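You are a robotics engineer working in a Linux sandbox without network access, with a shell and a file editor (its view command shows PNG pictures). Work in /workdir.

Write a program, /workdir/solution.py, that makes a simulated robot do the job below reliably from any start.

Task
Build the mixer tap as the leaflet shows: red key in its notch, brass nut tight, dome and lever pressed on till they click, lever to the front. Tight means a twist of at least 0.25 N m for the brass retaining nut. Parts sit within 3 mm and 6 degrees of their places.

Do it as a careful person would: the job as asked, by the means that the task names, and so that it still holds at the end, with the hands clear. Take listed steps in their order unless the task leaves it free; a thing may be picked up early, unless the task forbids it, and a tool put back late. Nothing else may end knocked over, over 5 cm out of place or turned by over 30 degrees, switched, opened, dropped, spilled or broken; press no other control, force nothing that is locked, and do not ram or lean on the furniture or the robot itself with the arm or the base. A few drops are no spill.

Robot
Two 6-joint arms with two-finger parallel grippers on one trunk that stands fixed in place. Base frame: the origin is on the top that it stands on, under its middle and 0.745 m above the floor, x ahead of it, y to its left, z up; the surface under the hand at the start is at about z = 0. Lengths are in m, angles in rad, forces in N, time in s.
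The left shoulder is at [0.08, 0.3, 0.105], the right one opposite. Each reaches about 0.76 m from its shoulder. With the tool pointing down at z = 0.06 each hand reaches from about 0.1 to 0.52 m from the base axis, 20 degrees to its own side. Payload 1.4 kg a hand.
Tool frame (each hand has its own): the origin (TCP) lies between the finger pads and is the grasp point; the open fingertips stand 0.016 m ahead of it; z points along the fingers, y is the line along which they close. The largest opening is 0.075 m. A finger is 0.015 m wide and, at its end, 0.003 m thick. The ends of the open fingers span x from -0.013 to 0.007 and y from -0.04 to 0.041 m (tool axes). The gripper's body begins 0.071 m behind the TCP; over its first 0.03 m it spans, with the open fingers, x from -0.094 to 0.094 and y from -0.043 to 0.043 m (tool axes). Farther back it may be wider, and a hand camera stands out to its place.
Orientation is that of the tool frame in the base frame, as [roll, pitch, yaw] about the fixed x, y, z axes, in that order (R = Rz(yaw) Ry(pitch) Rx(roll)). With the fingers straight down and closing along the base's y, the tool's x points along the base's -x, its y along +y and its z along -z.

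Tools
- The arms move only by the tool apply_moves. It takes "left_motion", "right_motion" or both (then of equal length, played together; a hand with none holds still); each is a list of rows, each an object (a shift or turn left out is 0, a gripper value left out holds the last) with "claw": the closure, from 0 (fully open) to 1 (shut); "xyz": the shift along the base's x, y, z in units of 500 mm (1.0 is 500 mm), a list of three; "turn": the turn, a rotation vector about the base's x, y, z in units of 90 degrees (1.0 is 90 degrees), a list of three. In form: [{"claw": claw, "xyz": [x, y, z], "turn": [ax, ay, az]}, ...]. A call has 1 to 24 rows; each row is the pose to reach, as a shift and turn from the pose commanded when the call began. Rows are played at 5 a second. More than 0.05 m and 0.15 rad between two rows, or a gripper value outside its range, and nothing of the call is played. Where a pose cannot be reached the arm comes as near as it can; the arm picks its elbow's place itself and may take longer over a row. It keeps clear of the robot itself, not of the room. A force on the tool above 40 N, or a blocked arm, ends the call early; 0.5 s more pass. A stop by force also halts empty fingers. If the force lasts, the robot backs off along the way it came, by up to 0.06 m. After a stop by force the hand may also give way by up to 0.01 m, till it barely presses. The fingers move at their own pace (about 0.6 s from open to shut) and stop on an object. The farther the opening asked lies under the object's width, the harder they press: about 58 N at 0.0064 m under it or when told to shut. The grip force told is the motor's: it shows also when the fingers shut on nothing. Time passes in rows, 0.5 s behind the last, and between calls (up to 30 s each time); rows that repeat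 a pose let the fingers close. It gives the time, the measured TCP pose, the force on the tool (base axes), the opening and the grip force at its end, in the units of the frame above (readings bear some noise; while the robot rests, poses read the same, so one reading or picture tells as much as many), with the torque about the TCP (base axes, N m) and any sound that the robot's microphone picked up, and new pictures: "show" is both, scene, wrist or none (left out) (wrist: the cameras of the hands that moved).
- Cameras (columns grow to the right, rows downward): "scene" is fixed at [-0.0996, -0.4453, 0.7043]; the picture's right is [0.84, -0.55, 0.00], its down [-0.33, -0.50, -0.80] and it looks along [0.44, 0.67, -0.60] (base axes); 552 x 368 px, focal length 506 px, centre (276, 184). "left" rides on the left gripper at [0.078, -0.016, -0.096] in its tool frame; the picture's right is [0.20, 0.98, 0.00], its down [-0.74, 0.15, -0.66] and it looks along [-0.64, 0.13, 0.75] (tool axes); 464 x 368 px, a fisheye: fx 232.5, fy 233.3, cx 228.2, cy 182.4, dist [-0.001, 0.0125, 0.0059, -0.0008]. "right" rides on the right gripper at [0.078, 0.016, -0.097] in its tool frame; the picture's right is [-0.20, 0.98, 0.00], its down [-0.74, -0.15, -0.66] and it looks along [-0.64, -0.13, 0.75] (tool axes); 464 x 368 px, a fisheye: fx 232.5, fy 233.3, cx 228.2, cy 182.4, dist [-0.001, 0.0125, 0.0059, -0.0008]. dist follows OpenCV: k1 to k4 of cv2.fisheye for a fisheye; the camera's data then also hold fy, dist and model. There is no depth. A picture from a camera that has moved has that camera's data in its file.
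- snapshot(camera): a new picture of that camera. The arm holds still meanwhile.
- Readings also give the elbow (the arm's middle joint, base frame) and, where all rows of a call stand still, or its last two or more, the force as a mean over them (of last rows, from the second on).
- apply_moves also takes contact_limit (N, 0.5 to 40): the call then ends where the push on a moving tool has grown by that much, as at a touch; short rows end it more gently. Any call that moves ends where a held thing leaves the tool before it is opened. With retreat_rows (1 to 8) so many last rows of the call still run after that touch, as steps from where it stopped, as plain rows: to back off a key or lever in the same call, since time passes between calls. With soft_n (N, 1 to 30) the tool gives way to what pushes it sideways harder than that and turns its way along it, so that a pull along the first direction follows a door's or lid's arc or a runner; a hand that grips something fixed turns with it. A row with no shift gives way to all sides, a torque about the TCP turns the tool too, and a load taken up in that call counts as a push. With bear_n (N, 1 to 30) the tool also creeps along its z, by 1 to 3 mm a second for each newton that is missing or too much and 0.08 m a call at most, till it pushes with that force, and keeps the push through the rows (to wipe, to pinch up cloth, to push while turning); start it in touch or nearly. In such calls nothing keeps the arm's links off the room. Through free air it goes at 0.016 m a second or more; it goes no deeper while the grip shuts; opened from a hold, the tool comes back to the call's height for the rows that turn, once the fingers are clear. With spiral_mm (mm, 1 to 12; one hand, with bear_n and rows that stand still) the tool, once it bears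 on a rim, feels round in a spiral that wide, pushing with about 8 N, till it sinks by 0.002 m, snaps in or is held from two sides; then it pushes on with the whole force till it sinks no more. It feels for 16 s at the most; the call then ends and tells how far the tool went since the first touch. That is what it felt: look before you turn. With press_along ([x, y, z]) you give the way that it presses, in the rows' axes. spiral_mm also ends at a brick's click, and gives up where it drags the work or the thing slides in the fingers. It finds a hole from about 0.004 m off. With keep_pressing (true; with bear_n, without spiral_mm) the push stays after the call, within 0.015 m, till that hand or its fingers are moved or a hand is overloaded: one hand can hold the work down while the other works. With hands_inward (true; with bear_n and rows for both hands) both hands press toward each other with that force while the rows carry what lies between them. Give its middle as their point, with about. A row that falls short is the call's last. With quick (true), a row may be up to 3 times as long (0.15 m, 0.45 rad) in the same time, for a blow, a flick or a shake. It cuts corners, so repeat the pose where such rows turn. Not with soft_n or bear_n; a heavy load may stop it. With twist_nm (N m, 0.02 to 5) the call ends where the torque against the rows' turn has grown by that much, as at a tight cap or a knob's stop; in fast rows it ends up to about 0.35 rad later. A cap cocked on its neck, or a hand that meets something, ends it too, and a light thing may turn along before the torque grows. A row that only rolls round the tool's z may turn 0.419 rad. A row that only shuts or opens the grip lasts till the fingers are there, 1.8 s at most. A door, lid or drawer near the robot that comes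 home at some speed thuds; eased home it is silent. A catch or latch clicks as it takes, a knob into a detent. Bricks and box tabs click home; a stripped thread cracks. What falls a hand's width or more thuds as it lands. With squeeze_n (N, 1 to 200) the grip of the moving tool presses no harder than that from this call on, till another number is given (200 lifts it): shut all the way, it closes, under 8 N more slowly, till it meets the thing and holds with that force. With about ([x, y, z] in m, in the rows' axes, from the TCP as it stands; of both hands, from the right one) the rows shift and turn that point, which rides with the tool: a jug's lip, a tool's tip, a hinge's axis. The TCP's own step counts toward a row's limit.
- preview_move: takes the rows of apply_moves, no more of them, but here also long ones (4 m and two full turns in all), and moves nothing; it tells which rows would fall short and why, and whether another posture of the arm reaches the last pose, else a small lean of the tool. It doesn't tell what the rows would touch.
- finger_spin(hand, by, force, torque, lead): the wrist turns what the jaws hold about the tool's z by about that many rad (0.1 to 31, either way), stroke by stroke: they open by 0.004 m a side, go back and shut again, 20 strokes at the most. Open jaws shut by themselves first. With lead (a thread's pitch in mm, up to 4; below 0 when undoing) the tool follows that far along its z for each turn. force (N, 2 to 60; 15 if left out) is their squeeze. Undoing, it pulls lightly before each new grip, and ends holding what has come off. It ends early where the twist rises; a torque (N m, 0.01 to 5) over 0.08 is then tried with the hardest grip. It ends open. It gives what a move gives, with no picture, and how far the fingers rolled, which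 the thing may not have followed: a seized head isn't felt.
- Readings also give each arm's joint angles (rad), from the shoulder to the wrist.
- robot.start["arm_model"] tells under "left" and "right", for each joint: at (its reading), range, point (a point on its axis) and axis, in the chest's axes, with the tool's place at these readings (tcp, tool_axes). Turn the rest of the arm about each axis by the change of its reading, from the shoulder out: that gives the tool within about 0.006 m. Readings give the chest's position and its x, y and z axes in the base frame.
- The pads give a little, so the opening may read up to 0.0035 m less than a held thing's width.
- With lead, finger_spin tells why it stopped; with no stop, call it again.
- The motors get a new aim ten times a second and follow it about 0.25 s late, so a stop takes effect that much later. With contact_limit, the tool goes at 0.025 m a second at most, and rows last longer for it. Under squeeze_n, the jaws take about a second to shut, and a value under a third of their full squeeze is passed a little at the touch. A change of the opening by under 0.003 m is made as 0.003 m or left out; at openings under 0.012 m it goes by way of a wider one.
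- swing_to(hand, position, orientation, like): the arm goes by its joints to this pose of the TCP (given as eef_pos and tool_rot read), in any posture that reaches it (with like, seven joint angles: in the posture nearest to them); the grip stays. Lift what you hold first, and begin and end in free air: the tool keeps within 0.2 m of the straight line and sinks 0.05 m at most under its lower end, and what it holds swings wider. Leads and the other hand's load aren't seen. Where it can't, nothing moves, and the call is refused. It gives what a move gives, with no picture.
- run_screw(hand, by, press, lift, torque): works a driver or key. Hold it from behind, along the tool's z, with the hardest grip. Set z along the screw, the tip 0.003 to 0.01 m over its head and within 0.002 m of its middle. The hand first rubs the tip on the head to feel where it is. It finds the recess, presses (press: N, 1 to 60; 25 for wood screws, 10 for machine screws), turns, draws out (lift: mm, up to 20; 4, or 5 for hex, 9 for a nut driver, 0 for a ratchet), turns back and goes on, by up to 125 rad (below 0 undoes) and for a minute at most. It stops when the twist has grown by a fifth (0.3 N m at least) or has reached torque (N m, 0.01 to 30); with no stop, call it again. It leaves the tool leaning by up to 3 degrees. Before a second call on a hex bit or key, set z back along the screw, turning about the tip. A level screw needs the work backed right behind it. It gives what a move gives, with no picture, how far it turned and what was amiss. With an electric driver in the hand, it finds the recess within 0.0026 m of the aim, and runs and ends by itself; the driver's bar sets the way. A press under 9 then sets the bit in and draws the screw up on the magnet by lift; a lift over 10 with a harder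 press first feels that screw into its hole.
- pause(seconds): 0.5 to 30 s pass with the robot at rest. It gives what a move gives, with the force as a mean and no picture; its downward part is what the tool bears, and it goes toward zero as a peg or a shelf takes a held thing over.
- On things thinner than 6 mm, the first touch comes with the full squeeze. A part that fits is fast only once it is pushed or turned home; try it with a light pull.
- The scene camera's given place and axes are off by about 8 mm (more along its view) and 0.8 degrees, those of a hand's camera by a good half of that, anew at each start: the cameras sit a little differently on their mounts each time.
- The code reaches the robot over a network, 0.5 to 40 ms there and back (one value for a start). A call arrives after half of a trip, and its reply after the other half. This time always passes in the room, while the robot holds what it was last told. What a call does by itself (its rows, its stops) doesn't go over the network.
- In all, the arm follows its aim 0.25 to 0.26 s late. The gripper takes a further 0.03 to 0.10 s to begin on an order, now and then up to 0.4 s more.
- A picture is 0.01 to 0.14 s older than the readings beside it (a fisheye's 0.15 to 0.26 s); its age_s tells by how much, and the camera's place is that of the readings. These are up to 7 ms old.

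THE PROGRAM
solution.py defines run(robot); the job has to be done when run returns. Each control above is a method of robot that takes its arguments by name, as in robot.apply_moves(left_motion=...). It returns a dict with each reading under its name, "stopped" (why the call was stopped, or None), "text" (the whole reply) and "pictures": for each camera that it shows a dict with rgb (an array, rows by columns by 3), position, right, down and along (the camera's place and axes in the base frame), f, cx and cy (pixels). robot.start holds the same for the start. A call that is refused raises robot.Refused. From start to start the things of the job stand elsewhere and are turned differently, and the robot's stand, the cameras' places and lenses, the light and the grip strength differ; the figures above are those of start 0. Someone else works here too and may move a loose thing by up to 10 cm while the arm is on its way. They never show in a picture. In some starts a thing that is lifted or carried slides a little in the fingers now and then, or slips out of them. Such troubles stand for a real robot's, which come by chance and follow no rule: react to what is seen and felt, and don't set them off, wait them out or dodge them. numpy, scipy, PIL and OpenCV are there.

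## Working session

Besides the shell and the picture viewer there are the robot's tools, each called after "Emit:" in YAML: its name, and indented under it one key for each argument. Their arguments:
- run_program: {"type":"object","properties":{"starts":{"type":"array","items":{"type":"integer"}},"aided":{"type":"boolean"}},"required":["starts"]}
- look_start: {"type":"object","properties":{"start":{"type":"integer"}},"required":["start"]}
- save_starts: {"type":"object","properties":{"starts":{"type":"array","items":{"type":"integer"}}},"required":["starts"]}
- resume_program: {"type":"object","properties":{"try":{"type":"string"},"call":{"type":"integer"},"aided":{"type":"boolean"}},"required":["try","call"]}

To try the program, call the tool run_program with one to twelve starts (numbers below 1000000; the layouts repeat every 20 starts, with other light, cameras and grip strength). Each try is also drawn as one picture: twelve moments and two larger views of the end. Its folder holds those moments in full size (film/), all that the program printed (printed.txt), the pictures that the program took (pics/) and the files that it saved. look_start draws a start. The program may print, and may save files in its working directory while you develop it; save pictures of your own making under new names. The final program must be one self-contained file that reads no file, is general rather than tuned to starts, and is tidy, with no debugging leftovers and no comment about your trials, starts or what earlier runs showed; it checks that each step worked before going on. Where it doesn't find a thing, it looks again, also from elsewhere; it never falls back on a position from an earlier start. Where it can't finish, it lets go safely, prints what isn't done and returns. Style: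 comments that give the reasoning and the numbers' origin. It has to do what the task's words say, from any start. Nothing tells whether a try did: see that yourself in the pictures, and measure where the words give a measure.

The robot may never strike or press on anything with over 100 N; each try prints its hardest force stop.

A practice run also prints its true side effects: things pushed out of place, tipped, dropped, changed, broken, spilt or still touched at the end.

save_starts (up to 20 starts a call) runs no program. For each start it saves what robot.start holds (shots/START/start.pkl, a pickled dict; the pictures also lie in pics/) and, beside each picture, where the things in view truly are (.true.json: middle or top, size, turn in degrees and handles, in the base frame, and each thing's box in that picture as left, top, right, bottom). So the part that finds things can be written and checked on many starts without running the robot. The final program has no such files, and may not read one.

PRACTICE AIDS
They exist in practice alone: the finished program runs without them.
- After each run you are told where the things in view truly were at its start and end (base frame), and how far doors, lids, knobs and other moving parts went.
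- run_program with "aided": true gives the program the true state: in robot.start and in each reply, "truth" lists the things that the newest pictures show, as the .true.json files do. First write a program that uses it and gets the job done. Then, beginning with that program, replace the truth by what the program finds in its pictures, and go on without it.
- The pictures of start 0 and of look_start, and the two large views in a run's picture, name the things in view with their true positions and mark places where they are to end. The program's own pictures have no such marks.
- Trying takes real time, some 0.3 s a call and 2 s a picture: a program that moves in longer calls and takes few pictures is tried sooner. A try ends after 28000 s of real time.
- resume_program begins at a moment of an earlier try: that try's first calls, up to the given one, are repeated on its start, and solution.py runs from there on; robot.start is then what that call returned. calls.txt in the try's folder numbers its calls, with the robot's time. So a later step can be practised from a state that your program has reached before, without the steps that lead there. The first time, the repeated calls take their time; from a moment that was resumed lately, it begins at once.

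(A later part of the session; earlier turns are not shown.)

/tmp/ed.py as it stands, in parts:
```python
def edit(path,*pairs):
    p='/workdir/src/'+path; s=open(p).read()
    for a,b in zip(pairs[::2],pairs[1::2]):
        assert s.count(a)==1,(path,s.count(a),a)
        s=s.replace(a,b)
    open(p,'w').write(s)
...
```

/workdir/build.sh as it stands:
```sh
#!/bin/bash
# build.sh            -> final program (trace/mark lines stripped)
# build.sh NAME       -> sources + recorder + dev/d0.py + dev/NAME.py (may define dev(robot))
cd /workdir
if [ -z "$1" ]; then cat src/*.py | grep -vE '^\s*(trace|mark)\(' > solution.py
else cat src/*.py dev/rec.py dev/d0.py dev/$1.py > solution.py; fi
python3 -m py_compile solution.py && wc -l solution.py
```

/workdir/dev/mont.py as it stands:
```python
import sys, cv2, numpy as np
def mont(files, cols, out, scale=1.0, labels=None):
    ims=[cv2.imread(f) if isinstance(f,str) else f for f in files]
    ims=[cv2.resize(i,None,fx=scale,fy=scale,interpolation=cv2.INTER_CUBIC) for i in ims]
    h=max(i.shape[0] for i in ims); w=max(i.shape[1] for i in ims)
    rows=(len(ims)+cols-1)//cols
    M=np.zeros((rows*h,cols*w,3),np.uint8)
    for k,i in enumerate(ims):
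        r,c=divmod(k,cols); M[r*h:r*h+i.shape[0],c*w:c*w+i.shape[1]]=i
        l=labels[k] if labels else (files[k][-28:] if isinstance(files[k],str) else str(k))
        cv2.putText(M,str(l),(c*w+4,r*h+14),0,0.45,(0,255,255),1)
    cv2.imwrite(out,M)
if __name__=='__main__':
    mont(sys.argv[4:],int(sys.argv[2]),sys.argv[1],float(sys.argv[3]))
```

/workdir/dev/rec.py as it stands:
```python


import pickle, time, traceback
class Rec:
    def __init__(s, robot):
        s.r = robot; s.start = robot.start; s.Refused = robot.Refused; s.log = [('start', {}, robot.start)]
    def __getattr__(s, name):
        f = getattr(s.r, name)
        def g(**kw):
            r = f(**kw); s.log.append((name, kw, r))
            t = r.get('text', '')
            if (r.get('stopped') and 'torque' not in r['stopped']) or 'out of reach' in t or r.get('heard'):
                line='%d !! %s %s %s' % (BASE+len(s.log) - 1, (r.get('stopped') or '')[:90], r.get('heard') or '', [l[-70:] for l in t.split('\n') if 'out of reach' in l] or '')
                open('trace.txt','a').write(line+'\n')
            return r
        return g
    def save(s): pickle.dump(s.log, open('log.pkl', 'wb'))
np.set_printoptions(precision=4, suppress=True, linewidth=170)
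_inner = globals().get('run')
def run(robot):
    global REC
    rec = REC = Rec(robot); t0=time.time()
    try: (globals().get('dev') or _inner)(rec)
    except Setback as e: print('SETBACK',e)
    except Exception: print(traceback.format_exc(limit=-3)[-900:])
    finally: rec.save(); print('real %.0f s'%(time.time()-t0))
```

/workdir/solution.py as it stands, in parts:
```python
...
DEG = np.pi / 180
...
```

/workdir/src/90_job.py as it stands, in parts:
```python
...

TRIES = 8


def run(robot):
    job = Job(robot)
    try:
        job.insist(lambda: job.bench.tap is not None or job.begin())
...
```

```bash
cd /workdir; ./build.sh; python3 dev/undef.py solution.py; grep -nE 'trace|mark\(|start ?[0-9]|\brun [0-9]|tri(al|es) |debug|open\(|pickle|truth' solution.py; awk 'length>140' solution.py | wc -l; python3 -m pyflakes solution.py 2>&1 | head; grep -n '#' solution.py | cut -c1-170 | sed -n 1,200p
```

```text
2633 solution.py
unbound {}
attrs {'grasp': (2194, 'move')}
unused []
0
python3.13: No module named pyflakes
29:# Pictures that show nothing usable can also end in an error of the numerics.
33:# ---------------------------------------------------------------- poses
34:# A pose is a 4 x 4 matrix. All helpers also take stacks of them.
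108:# ---------------------------------------------------------------- arm kinematics
109:# Link sizes and joint ranges are those of robot.start["arm_model"], with the
110:# angles counted from the posture "upper arm upright, fingers straight down".
118:JOINT_LOW = np.array([-2.58, -1.536, -1.3, -3.107, -1.536, -2.059])     # the elbow is straight at -1.33
185:# ---------------------------------------------------------------- pictures
199:        # Brightness and two colour differences, doubled: brass and bare board
200:        # often differ in colour alone.
248:    # cv2.remap wants a map with sides under 32768.
255:# ---------------------------------------------------------------- shapes
256:# Every solid gives its contours as seen from an eye (points and directions)
257:# and tells how far points lie from it.
299:            # The outline is where the surface's normal is square to the line
300:            # of sight. Solve for the angle on a fine profile, then thin it out.
383:    # Step toward the eye: finely near by, where the walls are thin.
392:# ---------------------------------------------------------------- fitting contours to edges
413:    # An edge that runs the contour's way changes across it, not along it.
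419:    # Grain gives slopes of about 0.01, so 0.035 counts as half an edge.
435:    # Random search, narrowing as the edges are blurred less.
443:    # Then least squares on the nearest edges. Neighbouring points share their
444:    # errors, so each counts as if it were good to only 1.5 px.
512:# ---------------------------------------------------------------- the parts
513:# Sizes in mm, measured in close pictures. A part's origin is the middle of its
514:# underside and its front (tube, key, blade) points along -y. The tap's origin
515:# is the middle of the brass body's upper rim, its notch toward -y.
524:GAPE = 19 * MM      # by so much the jaws are wider than a thing on their way to it
584:             # Its tube tips it over onto the outlet, unless it stands on its rests.
586:# Taken by the flats of its stem, so that the jaws themselves set the key's direction.
598:# Chrome walls mirror the board and hardly show; the two dots and the blade's flat top do.
599:# The blade's long edges tell little along the line of sight, and must not outvote the hub.
610:# The kit board (origin: the middle of its top, x ahead) with its rests, and the
611:# leaflet that leans back just behind it.
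617:# The table, the camera's pole and the arms' own feet on their plates. Table and board count as
618:# 4 mm lower than they are, for fingertips may come that much nearer to them than to other things.
625:# ---------------------------------------------------------------- the hands' true places
626:# The motors' readings are off by about a degree a joint and the cameras sit
627:# up to a centimetre from their given places. Both are measured from pictures.
629:# Edges of one finger as its camera sees them (mm, tool axes, y from the pad
630:# outward), each with the number of points to match.
634:# The finger's end and its root as convex pieces, and the rail it runs on.
659:        self.effort = np.zeros(6)       # joint torques with which it presses on something
660:        self.failures = []              # tool poses at which it has had a setback
722:    # OpenCV's SIFT works on a doubled picture and reports 0.25 px too much.
745:# What is sought of an arm, as (usual value, scatter), measured on this robot:
746:# the six joints' offsets, their give (rad per N m), the camera's turn on its
747:# mount, and the shift and tilt of the arm's foot.
752:# In usual working postures the fingertips lie only some millimetres from their reading.
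794:    # Gauss-Newton steps that heed a match less and less beyond a narrowing tolerance (px).
811:# ---------------------------------------------------------------- keeping clear
813:# Balls (x, y, z, radius in mm, tool axes) that cover one finger (y from its pad
814:# outward), and the gripper's body with its motor, the camera and its stalk.
846:# ---------------------------------------------------------------- moving
849:JOINT_MARGIN = 0.07     # the command runs ahead of the sagging arm by about this much
850:STRETCHED = -0.95       # with a straighter elbow than this, the joints' friction is read as 40 N along the arm
851:STIFFNESS = np.array([80.0, 80, 80, 10, 10, 10])    # N m per rad that a joint lags, felt on a fixed thing
861:        self.lead = np.zeros(6)     # how far the command has run ahead of the joints since they last were free
862:        self.snaps = 0              # of push fits going home, less the pops of any coming loose
894:        # Nut, sleeve and dome differ by only 3 mm. The cartridge's stem may be caught across its corners, 13 mm.
956:            # Friction alone holds the tool back by under 6 mm.
991:        # The robot itself refuses to bring its arms within some centimetres.
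1000:            # Stops on the way are the ends, or what lies between, with shoulder and forearm raised.
1009:            # Keep 25 mm off (15 if that is hard), or as much as the nearer end of the way allows.
1028:# ---------------------------------------------------------------- looking round
1030:# Postures of the left arm that keep the hand above 0.19 m, over the tallest
1031:# part, and together show the whole board from several sides. The first is also
1032:# where an idle arm waits, well off to its own side.
1037:# While it is not known what stands where, the hands keep out of this layer.
1039:CLEAR_SIGHT = unit(np.array([-0.3, 0, 0.95]))       # tool axes; from the camera past the fingertips
1098:        # A turn of 30 degrees from every known side is worth going 0.1 m farther off.
1113:# ---------------------------------------------------------------- what is where
1127:        self.lost = set(PARTS)      # the parts that the last search did not find
1128:        self.dropped = set()        # and those that have left a hand, and may lie any way up
1190:# ---------------------------------------------------------------- searching the pictures
1192:# Of a thing's contours about half show as edges, and under a quarter where it is not.
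1194:FALLEN = 40 * DEG   # a part that leans more is out of reach of its usual grasps
1195:CELL = 1.5 * MM     # about what a pixel covers in the survey's pictures
1285:    # The exposure differs, edges may lie a pixel apart, and grain makes up to 4 per cent.
1305:        # Where a part was at first has changed anyhow, and where another is now there is no room for this one.
1321:        # Things come to lie low: 10 mm more cost as much as 3 per cent less newness.
1397:        # The three best views decide; the next two settle ties.
1409:        # Yaws so close together that the part's far end moves by under 12 mm.
1427:        # Each view may be off by itself. A lone limb is no proof: one bar looks like another.
1430:        # On the tap, a round part that may be anywhere is credited with less: the tap's own rings look like its rings.
1449:            # Flat parts look much the same upside down, and what stands nearly upright is likely to stand quite so.
1486:        # More red than green, and no more green than blue: brass and the board are out.
1497:# ---------------------------------------------------------------- choosing grasps
1499:PAD = np.array([3, 0, 9]) * MM      # tool axes; where the pads bear
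1500:PAD_OVER_TIP = 8.5 * MM             # over the fingers' lowest corner, at any lean that is used
1503:LIFT = 0.05         # the hand comes straight down on a loose part from this height
1504:HOVER = 0.025       # and brings a part to this height over its entry
1506:BRUSHING = -3 * MM  # the balls are thicker than the fingers: a part that lies close by something can still be had
1543:        # The blade's direction shows best if it points at the camera, or away from it between the fingers.
1558:    # The farther out the arm is stretched, the less is known of its sag.
1561:    # After a setback, another way is worth some effort.
1593:    # The margin covers the spout's bend, which its shape leaves out.
1617:    # The spout can go on askew and be swivelled to the front then.
1648:    # The table reaches back past the arms' feet, and at least 0.1 m past either end of the board.
1652:    # A part that has been dropped may have to be taken from any side.
1674:    # Reach alone bounds a place's cost from below; clearance is checked for the best only.
1713:# ---------------------------------------------------------------- parts that have fallen over
1714:# One hand takes such a part as it lies. If it cannot stand it upright itself, it holds
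1715:# it out, and the other hand takes it over the right way up.
1717:HANDING = 3         # the cost of the second hand's pick, and of its way to a spare place
1738:    # The second hand comes down with open jaws and shuts; then the first opens and backs off.
1769:    # The camera sees best at the usual lean, and the jaws should close level.
1798:# ---------------------------------------------------------------- a part in the hand
1800:STEP = 3 * MM       # of a descent; two steps that make no way load the soft arm with about 3 N
1809:        self.known = True       # whether the last look bore out that pose
1811:        self.origin = None      # the tool's pose when the jaws shut
1846:        # The pads fix it across the jaws. It can slide between them, and pivot about the line through them.
1847:        # Only the spout is heavy enough to turn in other ways, and long enough for one view to show that.
1857:            # Among so many guesses one fits by chance, so it must fit clearly better to be believed.
1930:        # The camera judges worst along its line of sight.
1936:            # The lift also takes up what the command lies below the part.
1941:            # If it is held from the side, more dabs would only wind the arm up like a spring.
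1963:        # The pads slide at about 25 N, so the hand may go on when the part does not.
1967:            # At about 30 N the command is so far ahead that the robot takes the arm for blocked.
1980:# ---------------------------------------------------------------- the job
1982:PITCH = 1.5 * MM    # of the nut's thread, which takes four turns
1984:TIGHT = 0.55        # N m as read: the 0.25 asked for, the wrist's friction, and a margin
1986:STRAIGHT = 1.8 * DEG    # at the spout's middle that is 2.5 mm
1994:        self.done = []          # the parts that are home and fast
1995:        self.stuck = None       # a part that would not go home, and has to come off again
1996:        self.turned = 0.0       # how far the nut has gone along its thread
1997:        self.retrying = False   # whether the step at hand has had a setback
1999:    # ------------------------------------------------------------ finding things
2032:        # One hand's camera does not show the whole board.
2036:            # What is plainly still in its place comes first, so that nothing else is taken for it.
2042:            # The hands keep clear of where a lost part was last, but do not reach for it there.
2045:        # Which way up a dropped part lies shows only from close by.
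2058:                # Only a clearly better fit shows that the slab has moved.
2077:                # A fallen one may lie on its key, which does not matter till it stands again.
2079:            # Without a lead, any place within reach is worth a look.
2087:    # ------------------------------------------------------------ measuring from close by
2103:        # Chrome parts on it hardly show, so less will do once it has been found anew.
2114:        # A fit far below the seat has taken other things' edges for the part's.
2123:        # Round parts have edges in common at any height, so every other height is tried as well.
2134:    # ------------------------------------------------------------ carrying
2205:            # Whichever hand is not to keep it opens and backs off.
2276:    # ------------------------------------------------------------ working on the tap
2291:        # The fingertips are meant to touch, so the part counts as lower than it is.
2337:            # With this squeeze the pads slip at about 0.6 N m, which spares the thread.
2366:        # Tight long before the thread's end means that it is cocked: back it off again.
2387:            # Shorter ways cost more, but may be easier to reach.
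2402:                # A light grip centres the tube and lets it slide.
2424:    # ------------------------------------------------------------ the leaflet's steps
2453:        # Moving a neighbour is worth it if that saves the cost of its pick, and 12 more for the risk.
2478:            # After two setbacks with one grip, a fresh one is taken.
2542:        # Swivelling under the dome can pop that loose. So the spout is set true
2543:        # before the dome goes on, and at the end only if it has been moved since.
2553:    # ------------------------------------------------------------ after a setback
2560:        # Whatever went wrong after its click, that part is home.
2564:            # It is looked for first on the tap if it was over that, else where it was taken from.
```

```bash
cd /workdir; python3 - <<'E'
exec(open('/workdir/dev/ed.py').read())
edit('70_plan.py','''# ---------------------------------------------------------------- choosing grasps
''','''# ---------------------------------------------------------------- choosing grasps
# Costs weigh risk, not time: an easy pick costs about 1, an awkward or half blind
# one 5 to 10, and what cannot be done is infinite.
''')
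edit('90_job.py','''

TRIES = 8


def run''','''

def run''','''STRAIGHT = 1.8 * DEG    # at the spout's middle that is 2.5 mm
''','''STRAIGHT = 1.8 * DEG    # at the spout's middle that is 2.5 mm
TRIES = 8           # for each step; getting a dropped part back can take several
''')
E
./build.sh; python3 dev/undef.py solution.py; cp solution.py dev/final_041.py; rm -rf dev/src_041; cp -r src dev/src_041; tail -22 solution.py
```

```text
2633 solution.py
unbound {}
attrs {'grasp': (2197, 'move')}
unused []
        """Put down what is held and take the hands away, as far as that can be done."""
        for step in (self.draw_back, lambda: self.grip and self.set_down(), self.stand_clear):
            try:
                step()
            except MISHAPS as why:
                print("While giving up: %s" % why)


def run(robot):
    job = Job(robot)
    try:
        job.insist(lambda: job.bench.tap is not None or job.begin())
        job.insist(job.make_room)
        for part in PARTS:
            job.insist(job.fit, part)
            job.insist(job.turn_to_front, part)
            job.insist(job.keep_snapped)
        job.insist(job.stand_clear)
        print("The tap is built.")
    except MISHAPS as why:
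        job.give_up()
        print("Not done: %s (%s)." % (", ".join(part.name for part in PARTS if part not in job.done) or "the last checks", why))
```

Emit:
run_program:
  starts: [66,67,68,69,70,71,72,73,74,75,76,77]

```text
start 66: the program ran to its end; ended at 830 s after 547 calls; force stops 0; side effects: none; picture: runs/041_start66/film.png
truly, at the start (base frame, m): granite offcut with the tap body middle [0.341, 0.111, 0.078], turned -45.0 degrees; swivel spout middle [0.329, 0.413, 0.037], turned -169.0 degrees; tap cartridge middle [0.43, -0.085, 0.043], turned 102.0 degrees; brass retaining nut middle [0.443, -0.18, 0.016], turned -24.0 degrees; chrome dome middle [0.336, -0.198, 0.023], turned -91.0 degrees; tap lever middle [0.326, -0.108, 0.025], turned -91.0 degrees; tap kit board middle [0.369, 0.102, 0.032], turned -91.0 degrees; mixer tap leaflet middle [0.647, 0.077, 0.133], turned -90.0 degrees
truly, at the end (base frame, m): granite offcut with the tap body middle [0.341, 0.111, 0.078], turned -45.0 degrees; swivel spout middle [0.315, 0.085, 0.113], turned -46.0 degrees; chrome dome middle [0.373, 0.142, 0.144], turned 15.0 degrees; tap lever middle [0.344, 0.114, 0.177], turned -46.0 degrees
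The tap is built.

start 67: the program ran to its end; ended at 785 s after 521 calls; force stops 0; side effects: none; picture: runs/041_start67/film.png
truly, at the start (base frame, m): granite offcut with the tap body middle [0.369, 0.087, 0.078], turned 8.0 degrees; swivel spout middle [0.369, 0.49, 0.037], turned 94.0 degrees; tap cartridge middle [0.433, -0.043, 0.043], turned -88.0 degrees; brass retaining nut middle [0.445, -0.112, 0.016], turned 36.0 degrees; chrome dome middle [0.338, -0.137, 0.023], turned -88.0 degrees; tap lever middle [0.324, -0.047, 0.025], turned -88.0 degrees; tap kit board middle [0.357, 0.164, 0.032], turned -88.0 degrees; mixer tap leaflet middle [0.644, 0.157, 0.133], turned -89.0 degrees
truly, at the end (base frame, m): granite offcut with the tap body middle [0.369, 0.087, 0.078], turned 8.0 degrees; swivel spout middle [0.375, 0.051, 0.113], turned 8.0 degrees; chrome dome middle [0.363, 0.131, 0.144], turned -43.0 degrees; tap lever middle [0.367, 0.091, 0.177], turned 7.0 degrees; tap kit board middle [0.357, 0.164, 0.032], turned -88.0 degrees
Setback: the cartridge is not where it was
Setback: the spout has slipped in the fingers on its way down
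The tap is built.

start 68: the program ran to its end; ended at 810 s after 564 calls; force stops 0; side effects: none; picture: runs/041_start68/film.png
truly, at the start (base frame, m): granite offcut with the tap body middle [0.378, 0.163, 0.078], turned -15.0 degrees; swivel spout middle [0.455, 0.445, 0.037], turned 12.0 degrees; tap cartridge middle [0.453, 0.0, 0.043], turned -90.0 degrees; brass retaining nut middle [0.455, -0.09, 0.016], turned -90.0 degrees; chrome dome middle [0.355, -0.09, 0.023], turned -90.0 degrees; tap lever middle [0.344, 0.0, 0.025], turned -90.0 degrees; tap kit board middle [0.385, 0.21, 0.032], turned -90.0 degrees; mixer tap leaflet middle [0.65, 0.157, 0.133], turned -88.0 degrees
truly, at the end (base frame, m): granite offcut with the tap body middle [0.379, 0.162, 0.078], turned -16.0 degrees; swivel spout middle [0.369, 0.127, 0.114], turned -15.0 degrees; chrome dome middle [0.391, 0.206, 0.144], turned -46.0 degrees; tap lever middle [0.378, 0.167, 0.177], turned -18.0 degrees; tap kit board middle [0.385, 0.21, 0.032], turned -90.0 degrees
Setback: the spout has slipped in the fingers on its way down
Setback: the nut is not where it was
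The tap is built.

start 69: the program ran to its end; ended at 675 s after 436 calls; force stops 0; side effects: none; picture: runs/041_start69/film.png
truly, at the start (base frame, m): granite offcut with the tap body middle [0.277, 0.183, 0.078], turned 106.0 degrees; swivel spout middle [0.376, 0.501, 0.037], turned -170.0 degrees; tap cartridge middle [0.442, 0.015, 0.043], turned 70.0 degrees; brass retaining nut middle [0.411, -0.069, 0.016], turned 135.0 degrees; chrome dome middle [0.305, -0.09, 0.023], turned -90.0 degrees; tap lever middle [0.287, -0.017, 0.025], turned -80.0 degrees; tap kit board middle [0.335, 0.21, 0.032], turned -90.0 degrees; mixer tap leaflet middle [0.595, 0.17, 0.133], turned -90.0 degrees
truly, at the end (base frame, m): granite offcut with the tap body middle [0.277, 0.183, 0.078], turned 106.0 degrees; swivel spout middle [0.312, 0.194, 0.113], turned 107.0 degrees; chrome dome middle [0.234, 0.17, 0.144], turned -66.0 degrees; tap lever middle [0.273, 0.181, 0.177], turned 106.0 degrees; tap kit board middle [0.335, 0.21, 0.032], turned -90.0 degrees
The tap is built.

start 70: the program ran to its end; ended at 644 s after 439 calls; force stops 0; side effects: none; picture: runs/041_start70/film.png
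truly, at the start (base frame, m): granite offcut with the tap body middle [0.335, -0.018, 0.078], turned 166.0 degrees; swivel spout middle [0.367, 0.243, 0.043], turned 60.0 degrees; tap cartridge middle [0.321, -0.167, 0.045], turned 6.0 degrees; brass retaining nut middle [0.453, -0.326, 0.016], turned -18.0 degrees; chrome dome middle [0.339, -0.346, 0.023], turned -90.0 degrees; tap lever middle [0.388, -0.227, 0.025], turned 88.0 degrees; tap kit board middle [0.368, -0.046, 0.032], turned -90.0 degrees; mixer tap leaflet middle [0.657, 0.006, 0.133], turned -90.0 degrees
truly, at the end (base frame, m): granite offcut with the tap body middle [0.335, -0.018, 0.078], turned 166.0 degrees; swivel spout middle [0.345, 0.017, 0.113], turned 165.0 degrees; chrome dome middle [0.324, -0.062, 0.144], turned -35.0 degrees; tap lever middle [0.334, -0.022, 0.177], turned 167.0 degrees
The tap is built.

start 71: the program ran to its end; ended at 651 s after 428 calls; force stops 0; side effects: none; picture: runs/041_start71/film.png
truly, at the start (base frame, m): granite offcut with the tap body middle [0.36, 0.171, 0.078], turned -90.0 degrees; swivel spout middle [0.371, 0.429, 0.037], turned 27.0 degrees; tap cartridge middle [0.495, 0.051, 0.043], turned 54.0 degrees; brass retaining nut middle [0.447, -0.13, 0.016], turned -90.0 degrees; chrome dome middle [0.347, -0.129, 0.023], turned -90.0 degrees; tap lever middle [0.337, -0.039, 0.025], turned -90.0 degrees; tap kit board middle [0.38, 0.171, 0.032], turned -90.0 degrees; mixer tap leaflet middle [0.65, 0.158, 0.133], turned -89.0 degrees
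truly, at the end (base frame, m): granite offcut with the tap body middle [0.36, 0.171, 0.078], turned -90.0 degrees; swivel spout middle [0.323, 0.17, 0.113], turned -89.0 degrees; chrome dome middle [0.405, 0.17, 0.144], turned -61.0 degrees; tap lever middle [0.364, 0.171, 0.177], turned -90.0 degrees; tap kit board middle [0.38, 0.171, 0.032], turned -90.0 degrees
The tap is built.

start 72: the program ran to its end; ended at 1164 s after 605 calls; force stops 0; side effects: none; picture: runs/041_start72/film.png
truly, at the start (base frame, m): granite offcut with the tap body middle [0.338, 0.143, 0.078], turned 55.0 degrees; swivel spout middle [0.403, 0.449, 0.034], turned -146.0 degrees; tap cartridge middle [0.484, -0.055, 0.043], turned 170.0 degrees; brass retaining nut middle [0.455, -0.223, 0.016], turned -171.0 degrees; chrome dome middle [0.34, -0.212, 0.023], turned -89.0 degrees; tap lever middle [0.338, -0.086, 0.025], turned -83.0 degrees; tap kit board middle [0.365, 0.088, 0.032], turned -89.0 degrees; mixer tap leaflet middle [0.653, 0.062, 0.133], turned -90.0 degrees
truly, at the end (base frame, m): granite offcut with the tap body middle [0.339, 0.143, 0.078], turned 55.0 degrees; swivel spout middle [0.37, 0.123, 0.113], turned 56.0 degrees; chrome dome middle [0.302, 0.168, 0.144], turned -47.0 degrees; tap lever middle [0.336, 0.145, 0.177], turned 55.0 degrees
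Setback: the dome has slipped in the fingers on its way down
The tap is built.

start 73: the program ran to its end; ended at 668 s after 447 calls; force stops 0; side effects: none; picture: runs/041_start73/film.png
truly, at the start (base frame, m): granite offcut with the tap body middle [0.367, 0.14, 0.078], turned -168.0 degrees; swivel spout middle [0.317, 0.454, 0.037], turned -83.0 degrees; tap cartridge middle [0.467, -0.014, 0.043], turned -171.0 degrees; brass retaining nut middle [0.419, -0.154, 0.016], turned -92.0 degrees; chrome dome middle [0.326, -0.13, 0.023], turned -114.0 degrees; tap lever middle [0.312, -0.06, 0.025], turned -92.0 degrees; tap kit board middle [0.36, 0.148, 0.032], turned -92.0 degrees; mixer tap leaflet middle [0.658, 0.179, 0.133], turned -90.0 degrees
truly, at the end (base frame, m): granite offcut with the tap body middle [0.367, 0.139, 0.078], turned -168.0 degrees; swivel spout middle [0.36, 0.175, 0.114], turned -169.0 degrees; chrome dome middle [0.376, 0.095, 0.144], turned -87.0 degrees; tap lever middle [0.367, 0.135, 0.177], turned -166.0 degrees; tap kit board middle [0.36, 0.148, 0.032], turned -92.0 degrees
Setback: the tap is not where it was
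The tap is built.

start 74: the program ran to its end; ended at 752 s after 482 calls; force stops 0; side effects: none; picture: runs/041_start74/film.png
truly, at the start (base frame, m): granite offcut with the tap body middle [0.331, 0.116, 0.078], turned 87.0 degrees; swivel spout middle [0.397, 0.393, 0.037], turned 142.0 degrees; tap cartridge middle [0.476, -0.094, 0.043], turned 171.0 degrees; brass retaining nut middle [0.428, -0.232, 0.016], turned -90.0 degrees; chrome dome middle [0.328, -0.232, 0.023], turned -90.0 degrees; tap lever middle [0.317, -0.142, 0.025], turned -90.0 degrees; tap kit board middle [0.357, 0.068, 0.032], turned -90.0 degrees; mixer tap leaflet middle [0.641, -0.01, 0.133], turned -86.0 degrees
truly, at the end (base frame, m): granite offcut with the tap body middle [0.332, 0.116, 0.078], turned 87.0 degrees; swivel spout middle [0.368, 0.115, 0.113], turned 88.0 degrees; chrome dome middle [0.287, 0.118, 0.144], turned 26.0 degrees; tap lever middle [0.327, 0.116, 0.177], turned 87.0 degrees
The tap is built.

start 75: the program ran to its end; ended at 733 s after 513 calls; force stops 0; side effects: none; picture: runs/041_start75/film.png
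truly, at the start (base frame, m): granite offcut with the tap body middle [0.335, 0.138, 0.078], turned -167.0 degrees; swivel spout middle [0.31, 0.375, 0.038], turned -22.0 degrees; tap cartridge middle [0.39, -0.02, 0.043], turned -100.0 degrees; brass retaining nut middle [0.398, -0.16, 0.016], turned -12.0 degrees; chrome dome middle [0.305, -0.14, 0.023], turned -90.0 degrees; tap lever middle [0.294, -0.05, 0.025], turned -90.0 degrees; tap kit board middle [0.335, 0.16, 0.032], turned -90.0 degrees; mixer tap leaflet middle [0.595, 0.116, 0.133], turned -90.0 degrees
truly, at the end (base frame, m): granite offcut with the tap body middle [0.335, 0.138, 0.078], turned -167.0 degrees; swivel spout middle [0.325, 0.173, 0.114], turned -166.0 degrees; chrome dome middle [0.345, 0.094, 0.144], turned -61.0 degrees; tap lever middle [0.335, 0.134, 0.177], turned -166.0 degrees; tap kit board middle [0.335, 0.16, 0.032], turned -90.0 degrees
Setback: the nut is not where it was
The tap is built.

start 76: the program ran to its end; ended at 719 s after 486 calls; force stops 0; side effects: none; picture: runs/041_start76/film.png
truly, at the start (base frame, m): granite offcut with the tap body middle [0.285, 0.186, 0.078], turned -90.0 degrees; swivel spout middle [0.281, 0.423, 0.037], turned -8.0 degrees; tap cartridge middle [0.422, 0.081, 0.043], turned 178.0 degrees; brass retaining nut middle [0.385, -0.092, 0.016], turned -23.0 degrees; chrome dome middle [0.274, -0.114, 0.023], turned -90.0 degrees; tap lever middle [0.264, -0.024, 0.025], turned -90.0 degrees; tap kit board middle [0.305, 0.186, 0.032], turned -90.0 degrees; mixer tap leaflet middle [0.583, 0.078, 0.133], turned -87.0 degrees
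truly, at the end (base frame, m): granite offcut with the tap body middle [0.285, 0.186, 0.078], turned -90.0 degrees; swivel spout middle [0.248, 0.186, 0.113], turned -90.0 degrees; chrome dome middle [0.33, 0.186, 0.144], turned -53.0 degrees; tap lever middle [0.289, 0.186, 0.177], turned -90.0 degrees; tap kit board middle [0.305, 0.186, 0.032], turned -90.0 degrees
Setback: the cartridge is not where it was
The tap is built.

start 77: the program ran to its end; ended at 815 s after 515 calls; force stops 0; side effects: none; picture: runs/041_start77/film.png
truly, at the start (base frame, m): granite offcut with the tap body middle [0.338, -0.11, 0.078], turned 91.0 degrees; swivel spout middle [0.389, 0.179, 0.034], turned 83.0 degrees; tap cartridge middle [0.372, -0.329, 0.043], turned -91.0 degrees; brass retaining nut middle [0.373, -0.419, 0.016], turned -91.0 degrees; chrome dome middle [0.273, -0.418, 0.023], turned -91.0 degrees; tap lever middle [0.263, -0.327, 0.025], turned -91.0 degrees; tap kit board middle [0.306, -0.118, 0.032], turned -91.0 degrees; mixer tap leaflet middle [0.61, -0.185, 0.133], turned -89.0 degrees
truly, at the end (base frame, m): granite offcut with the tap body middle [0.339, -0.11, 0.078], turned 91.0 degrees; swivel spout middle [0.375, -0.108, 0.113], turned 92.0 degrees; chrome dome middle [0.294, -0.111, 0.144], turned -25.0 degrees; tap lever middle [0.335, -0.11, 0.177], turned 92.0 degrees; tap kit board middle [0.307, -0.118, 0.032], turned -91.0 degrees; mixer tap leaflet middle [0.61, -0.185, 0.133], turned -89.0 degrees
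Setback: the spout has slipped in the fingers on its way down
Setback: stopped in row 3 (right hand): the held thing left the tool
The tap is built.
```

```bash
cd /workdir; cat > /tmp/chk.py <<'E'
import numpy as np, sys, cv2
sys.path.insert(0,'/workdir/dev')
from mont import mont
D={66:((.341,.111,-45),(.315,.085,.113,-46),(.373,.142,.144),(.344,.114,.177,-46)),
67:((.369,.087,8),(.375,.051,.113,8),(.363,.131,.144),(.367,.091,.177,7)),
68:((.379,.162,-16),(.369,.127,.114,-15),(.391,.206,.144),(.378,.167,.177,-18)),
69:((.277,.183,106),(.312,.194,.113,107),(.234,.17,.144),(.273,.181,.177,106)),
70:((.335,-.018,166),(.345,.017,.113,165),(.324,-.062,.144),(.334,-.022,.177,167)),
71:((.36,.171,-90),(.323,.17,.113,-89),(.405,.17,.144),(.364,.171,.177,-90)),
72:((.339,.143,55),(.37,.123,.113,56),(.302,.168,.144),(.336,.145,.177,55)),
73:((.367,.139,-168),(.36,.175,.114,-169),(.376,.095,.144),(.367,.135,.177,-166)),
74:((.332,.116,87),(.368,.115,.113,88),(.287,.118,.144),(.327,.116,.177,87)),
75:((.335,.138,-167),(.325,.173,.114,-166),(.345,.094,.144),(.335,.134,.177,-166)),
76:((.285,.186,-90),(.248,.186,.113,-90),(.33,.186,.144),(.289,.186,.177,-90)),
77:((.339,-.11,91),(.375,-.108,.113,92),(.294,-.111,.144),(.335,-.11,.177,92))}
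for s,(t,sp,do,le) in D.items():
    y=np.radians(t[2]); f=np.array([np.sin(y),-np.cos(y)]); ax=np.array(t[:2])-.0453*f
    e=lambda p,out,z: 1000*np.linalg.norm(np.r_[np.array(p[:2])-ax-out*f,p[2]-z])
    print(s,'spout %.1f mm %+d deg | dome %.1f mm | lever %.1f mm %+d deg'%(e(sp,.0815,.113),sp[3]-t[2],e(do,0,.144),e(le,.0405,.177),le[3]-t[2]))
ims=[cv2.imread('/workdir/runs/041_start%d/film.png'%s)[600:1000,20:620] for s in D]
mont(ims,3,'/workdir/viz/ends.png',0.85,labels=list(D))
E
python3 /tmp/chk.py; ls runs/041_start66 runs/041_start66/film; cat runs/041_start77/printed.txt; cmp solution.py dev/final_041.py
```

```text
66 spout 0.6 mm -1 deg | dome 1.0 mm | lever 0.6 mm -1 deg
67 spout 1.0 mm +0 deg | dome 0.9 mm | lever 1.5 mm -1 deg
68 spout 1.0 mm +1 deg | dome 0.7 mm | lever 2.4 mm -2 deg
69 spout 1.0 mm +1 deg | dome 0.7 mm | lever 0.9 mm +0 deg
70 spout 1.2 mm -1 deg | dome 0.1 mm | lever 0.7 mm +1 deg
71 spout 1.3 mm +1 deg | dome 1.0 mm | lever 0.8 mm +0 deg
72 spout 1.5 mm +1 deg | dome 1.0 mm | lever 1.2 mm +0 deg
73 spout 1.3 mm -1 deg | dome 0.5 mm | lever 1.2 mm +2 deg
74 spout 0.9 mm +1 deg | dome 0.4 mm | lever 0.3 mm +0 deg
75 spout 2.1 mm +1 deg | dome 0.2 mm | lever 1.3 mm +1 deg
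76 spout 0.8 mm +0 deg | dome 0.3 mm | lever 0.8 mm +0 deg
77 spout 1.4 mm +1 deg | dome 0.4 mm | lever 0.8 mm +1 deg
runs/041_start66:
calls.txt
film
film.png
pics
printed.txt
solution.py

runs/041_start66/film:
00_0s.png
01_24s.png
02_53s.png
03_135s.png
04_173s.png
05_215s.png
06_282s.png
07_349s.png
08_430s.png
09_534s.png
10_699s.png
11_830s.png
Setback: the spout has slipped in the fingers on its way down
Setback: stopped in row 3 (right hand): the held thing left the tool
The tap is built.
```

View /workdir/viz/ends.png

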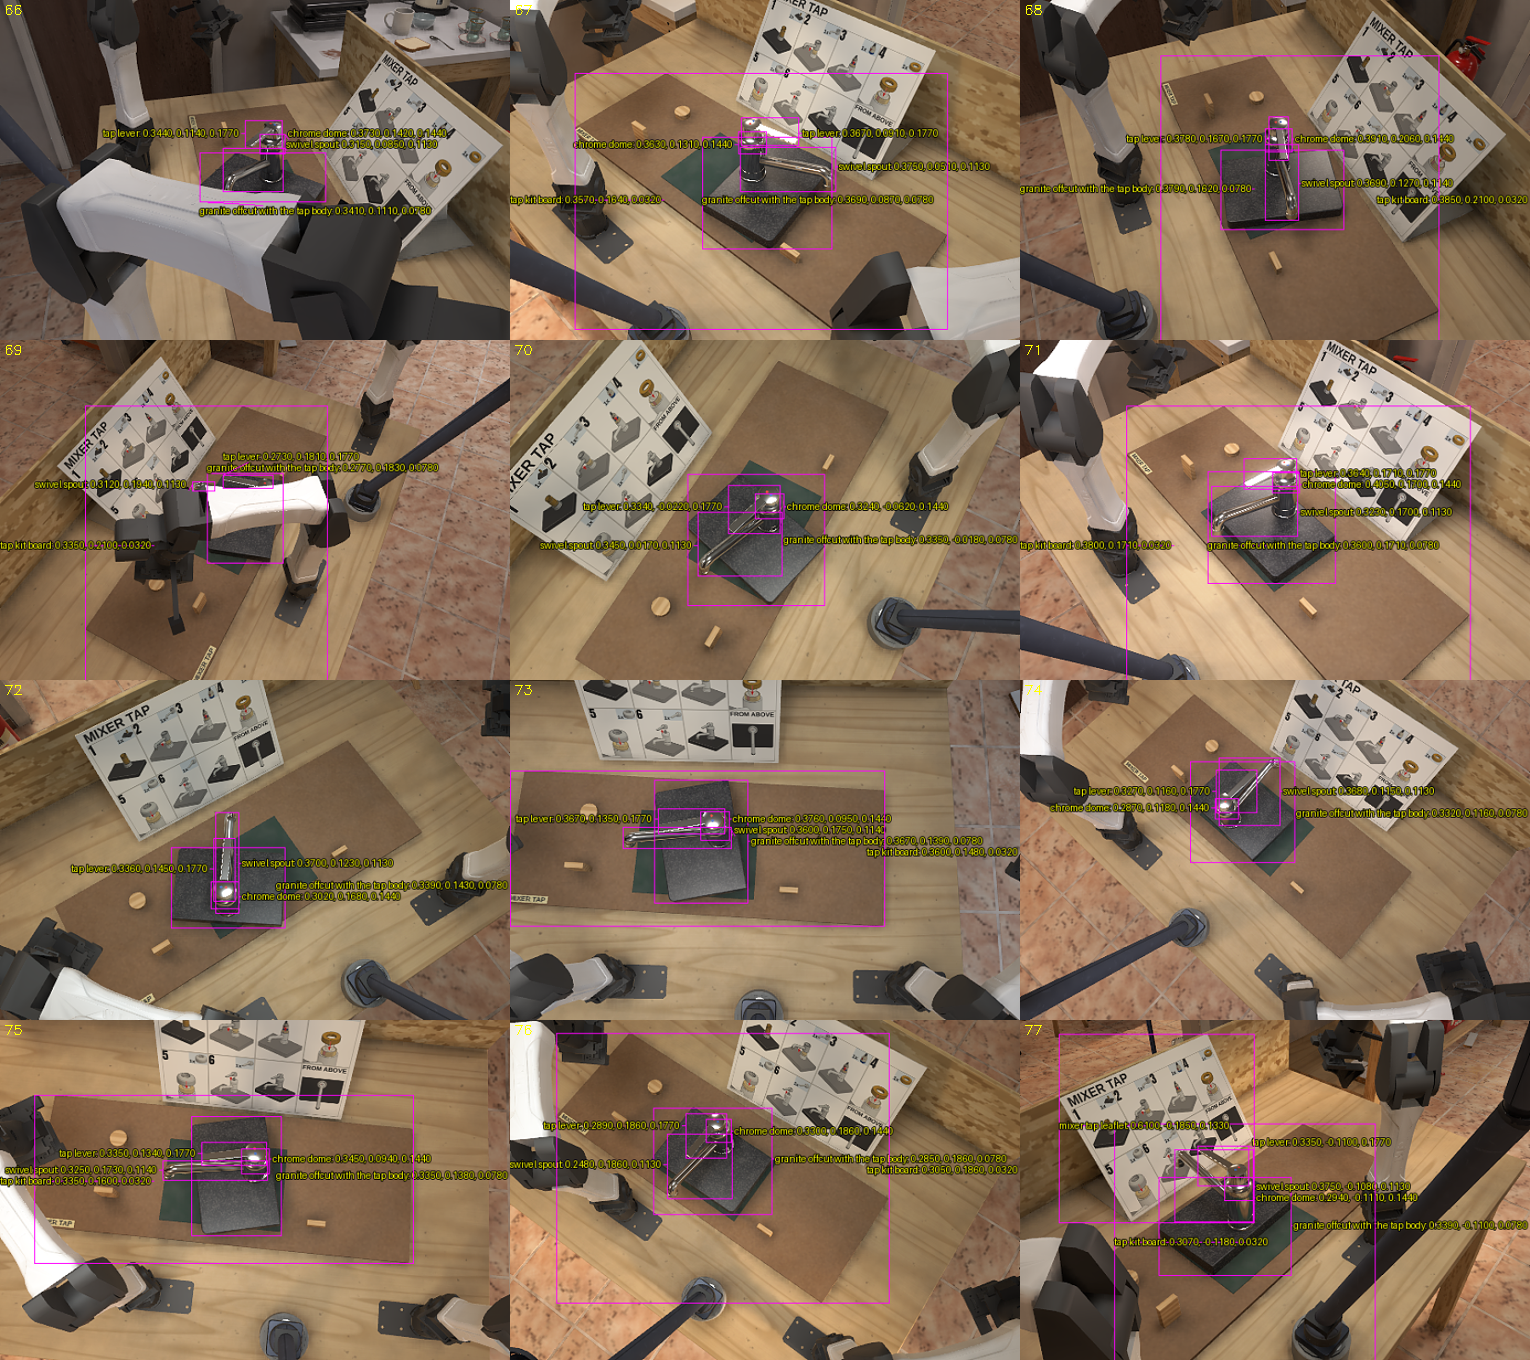

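```bash
cd /workdir; cat > /tmp/f.py <<'E'
import sys, cv2, glob
sys.path.insert(0,'/workdir/dev')
from mont import mont
ims=[cv2.imread('/workdir/runs/041_start%d/film.png'%s)[:600] for s in (67,68,75,76)]
mont(ims,2,'/workdir/viz/setb.png',0.75,labels=['                     %d'%s for s in (67,68,75,76)])
E
python3 /tmp/f.py; ls runs/041_start77/pics | head -5; ls runs/041_start77/pics/*.png | wc -l; grep -v 'apply_moves$' runs/041_start77/calls.txt | head
```

```text
000_left.json
000_left.png
000_right.json
000_right.png
000_scene.json
96
```

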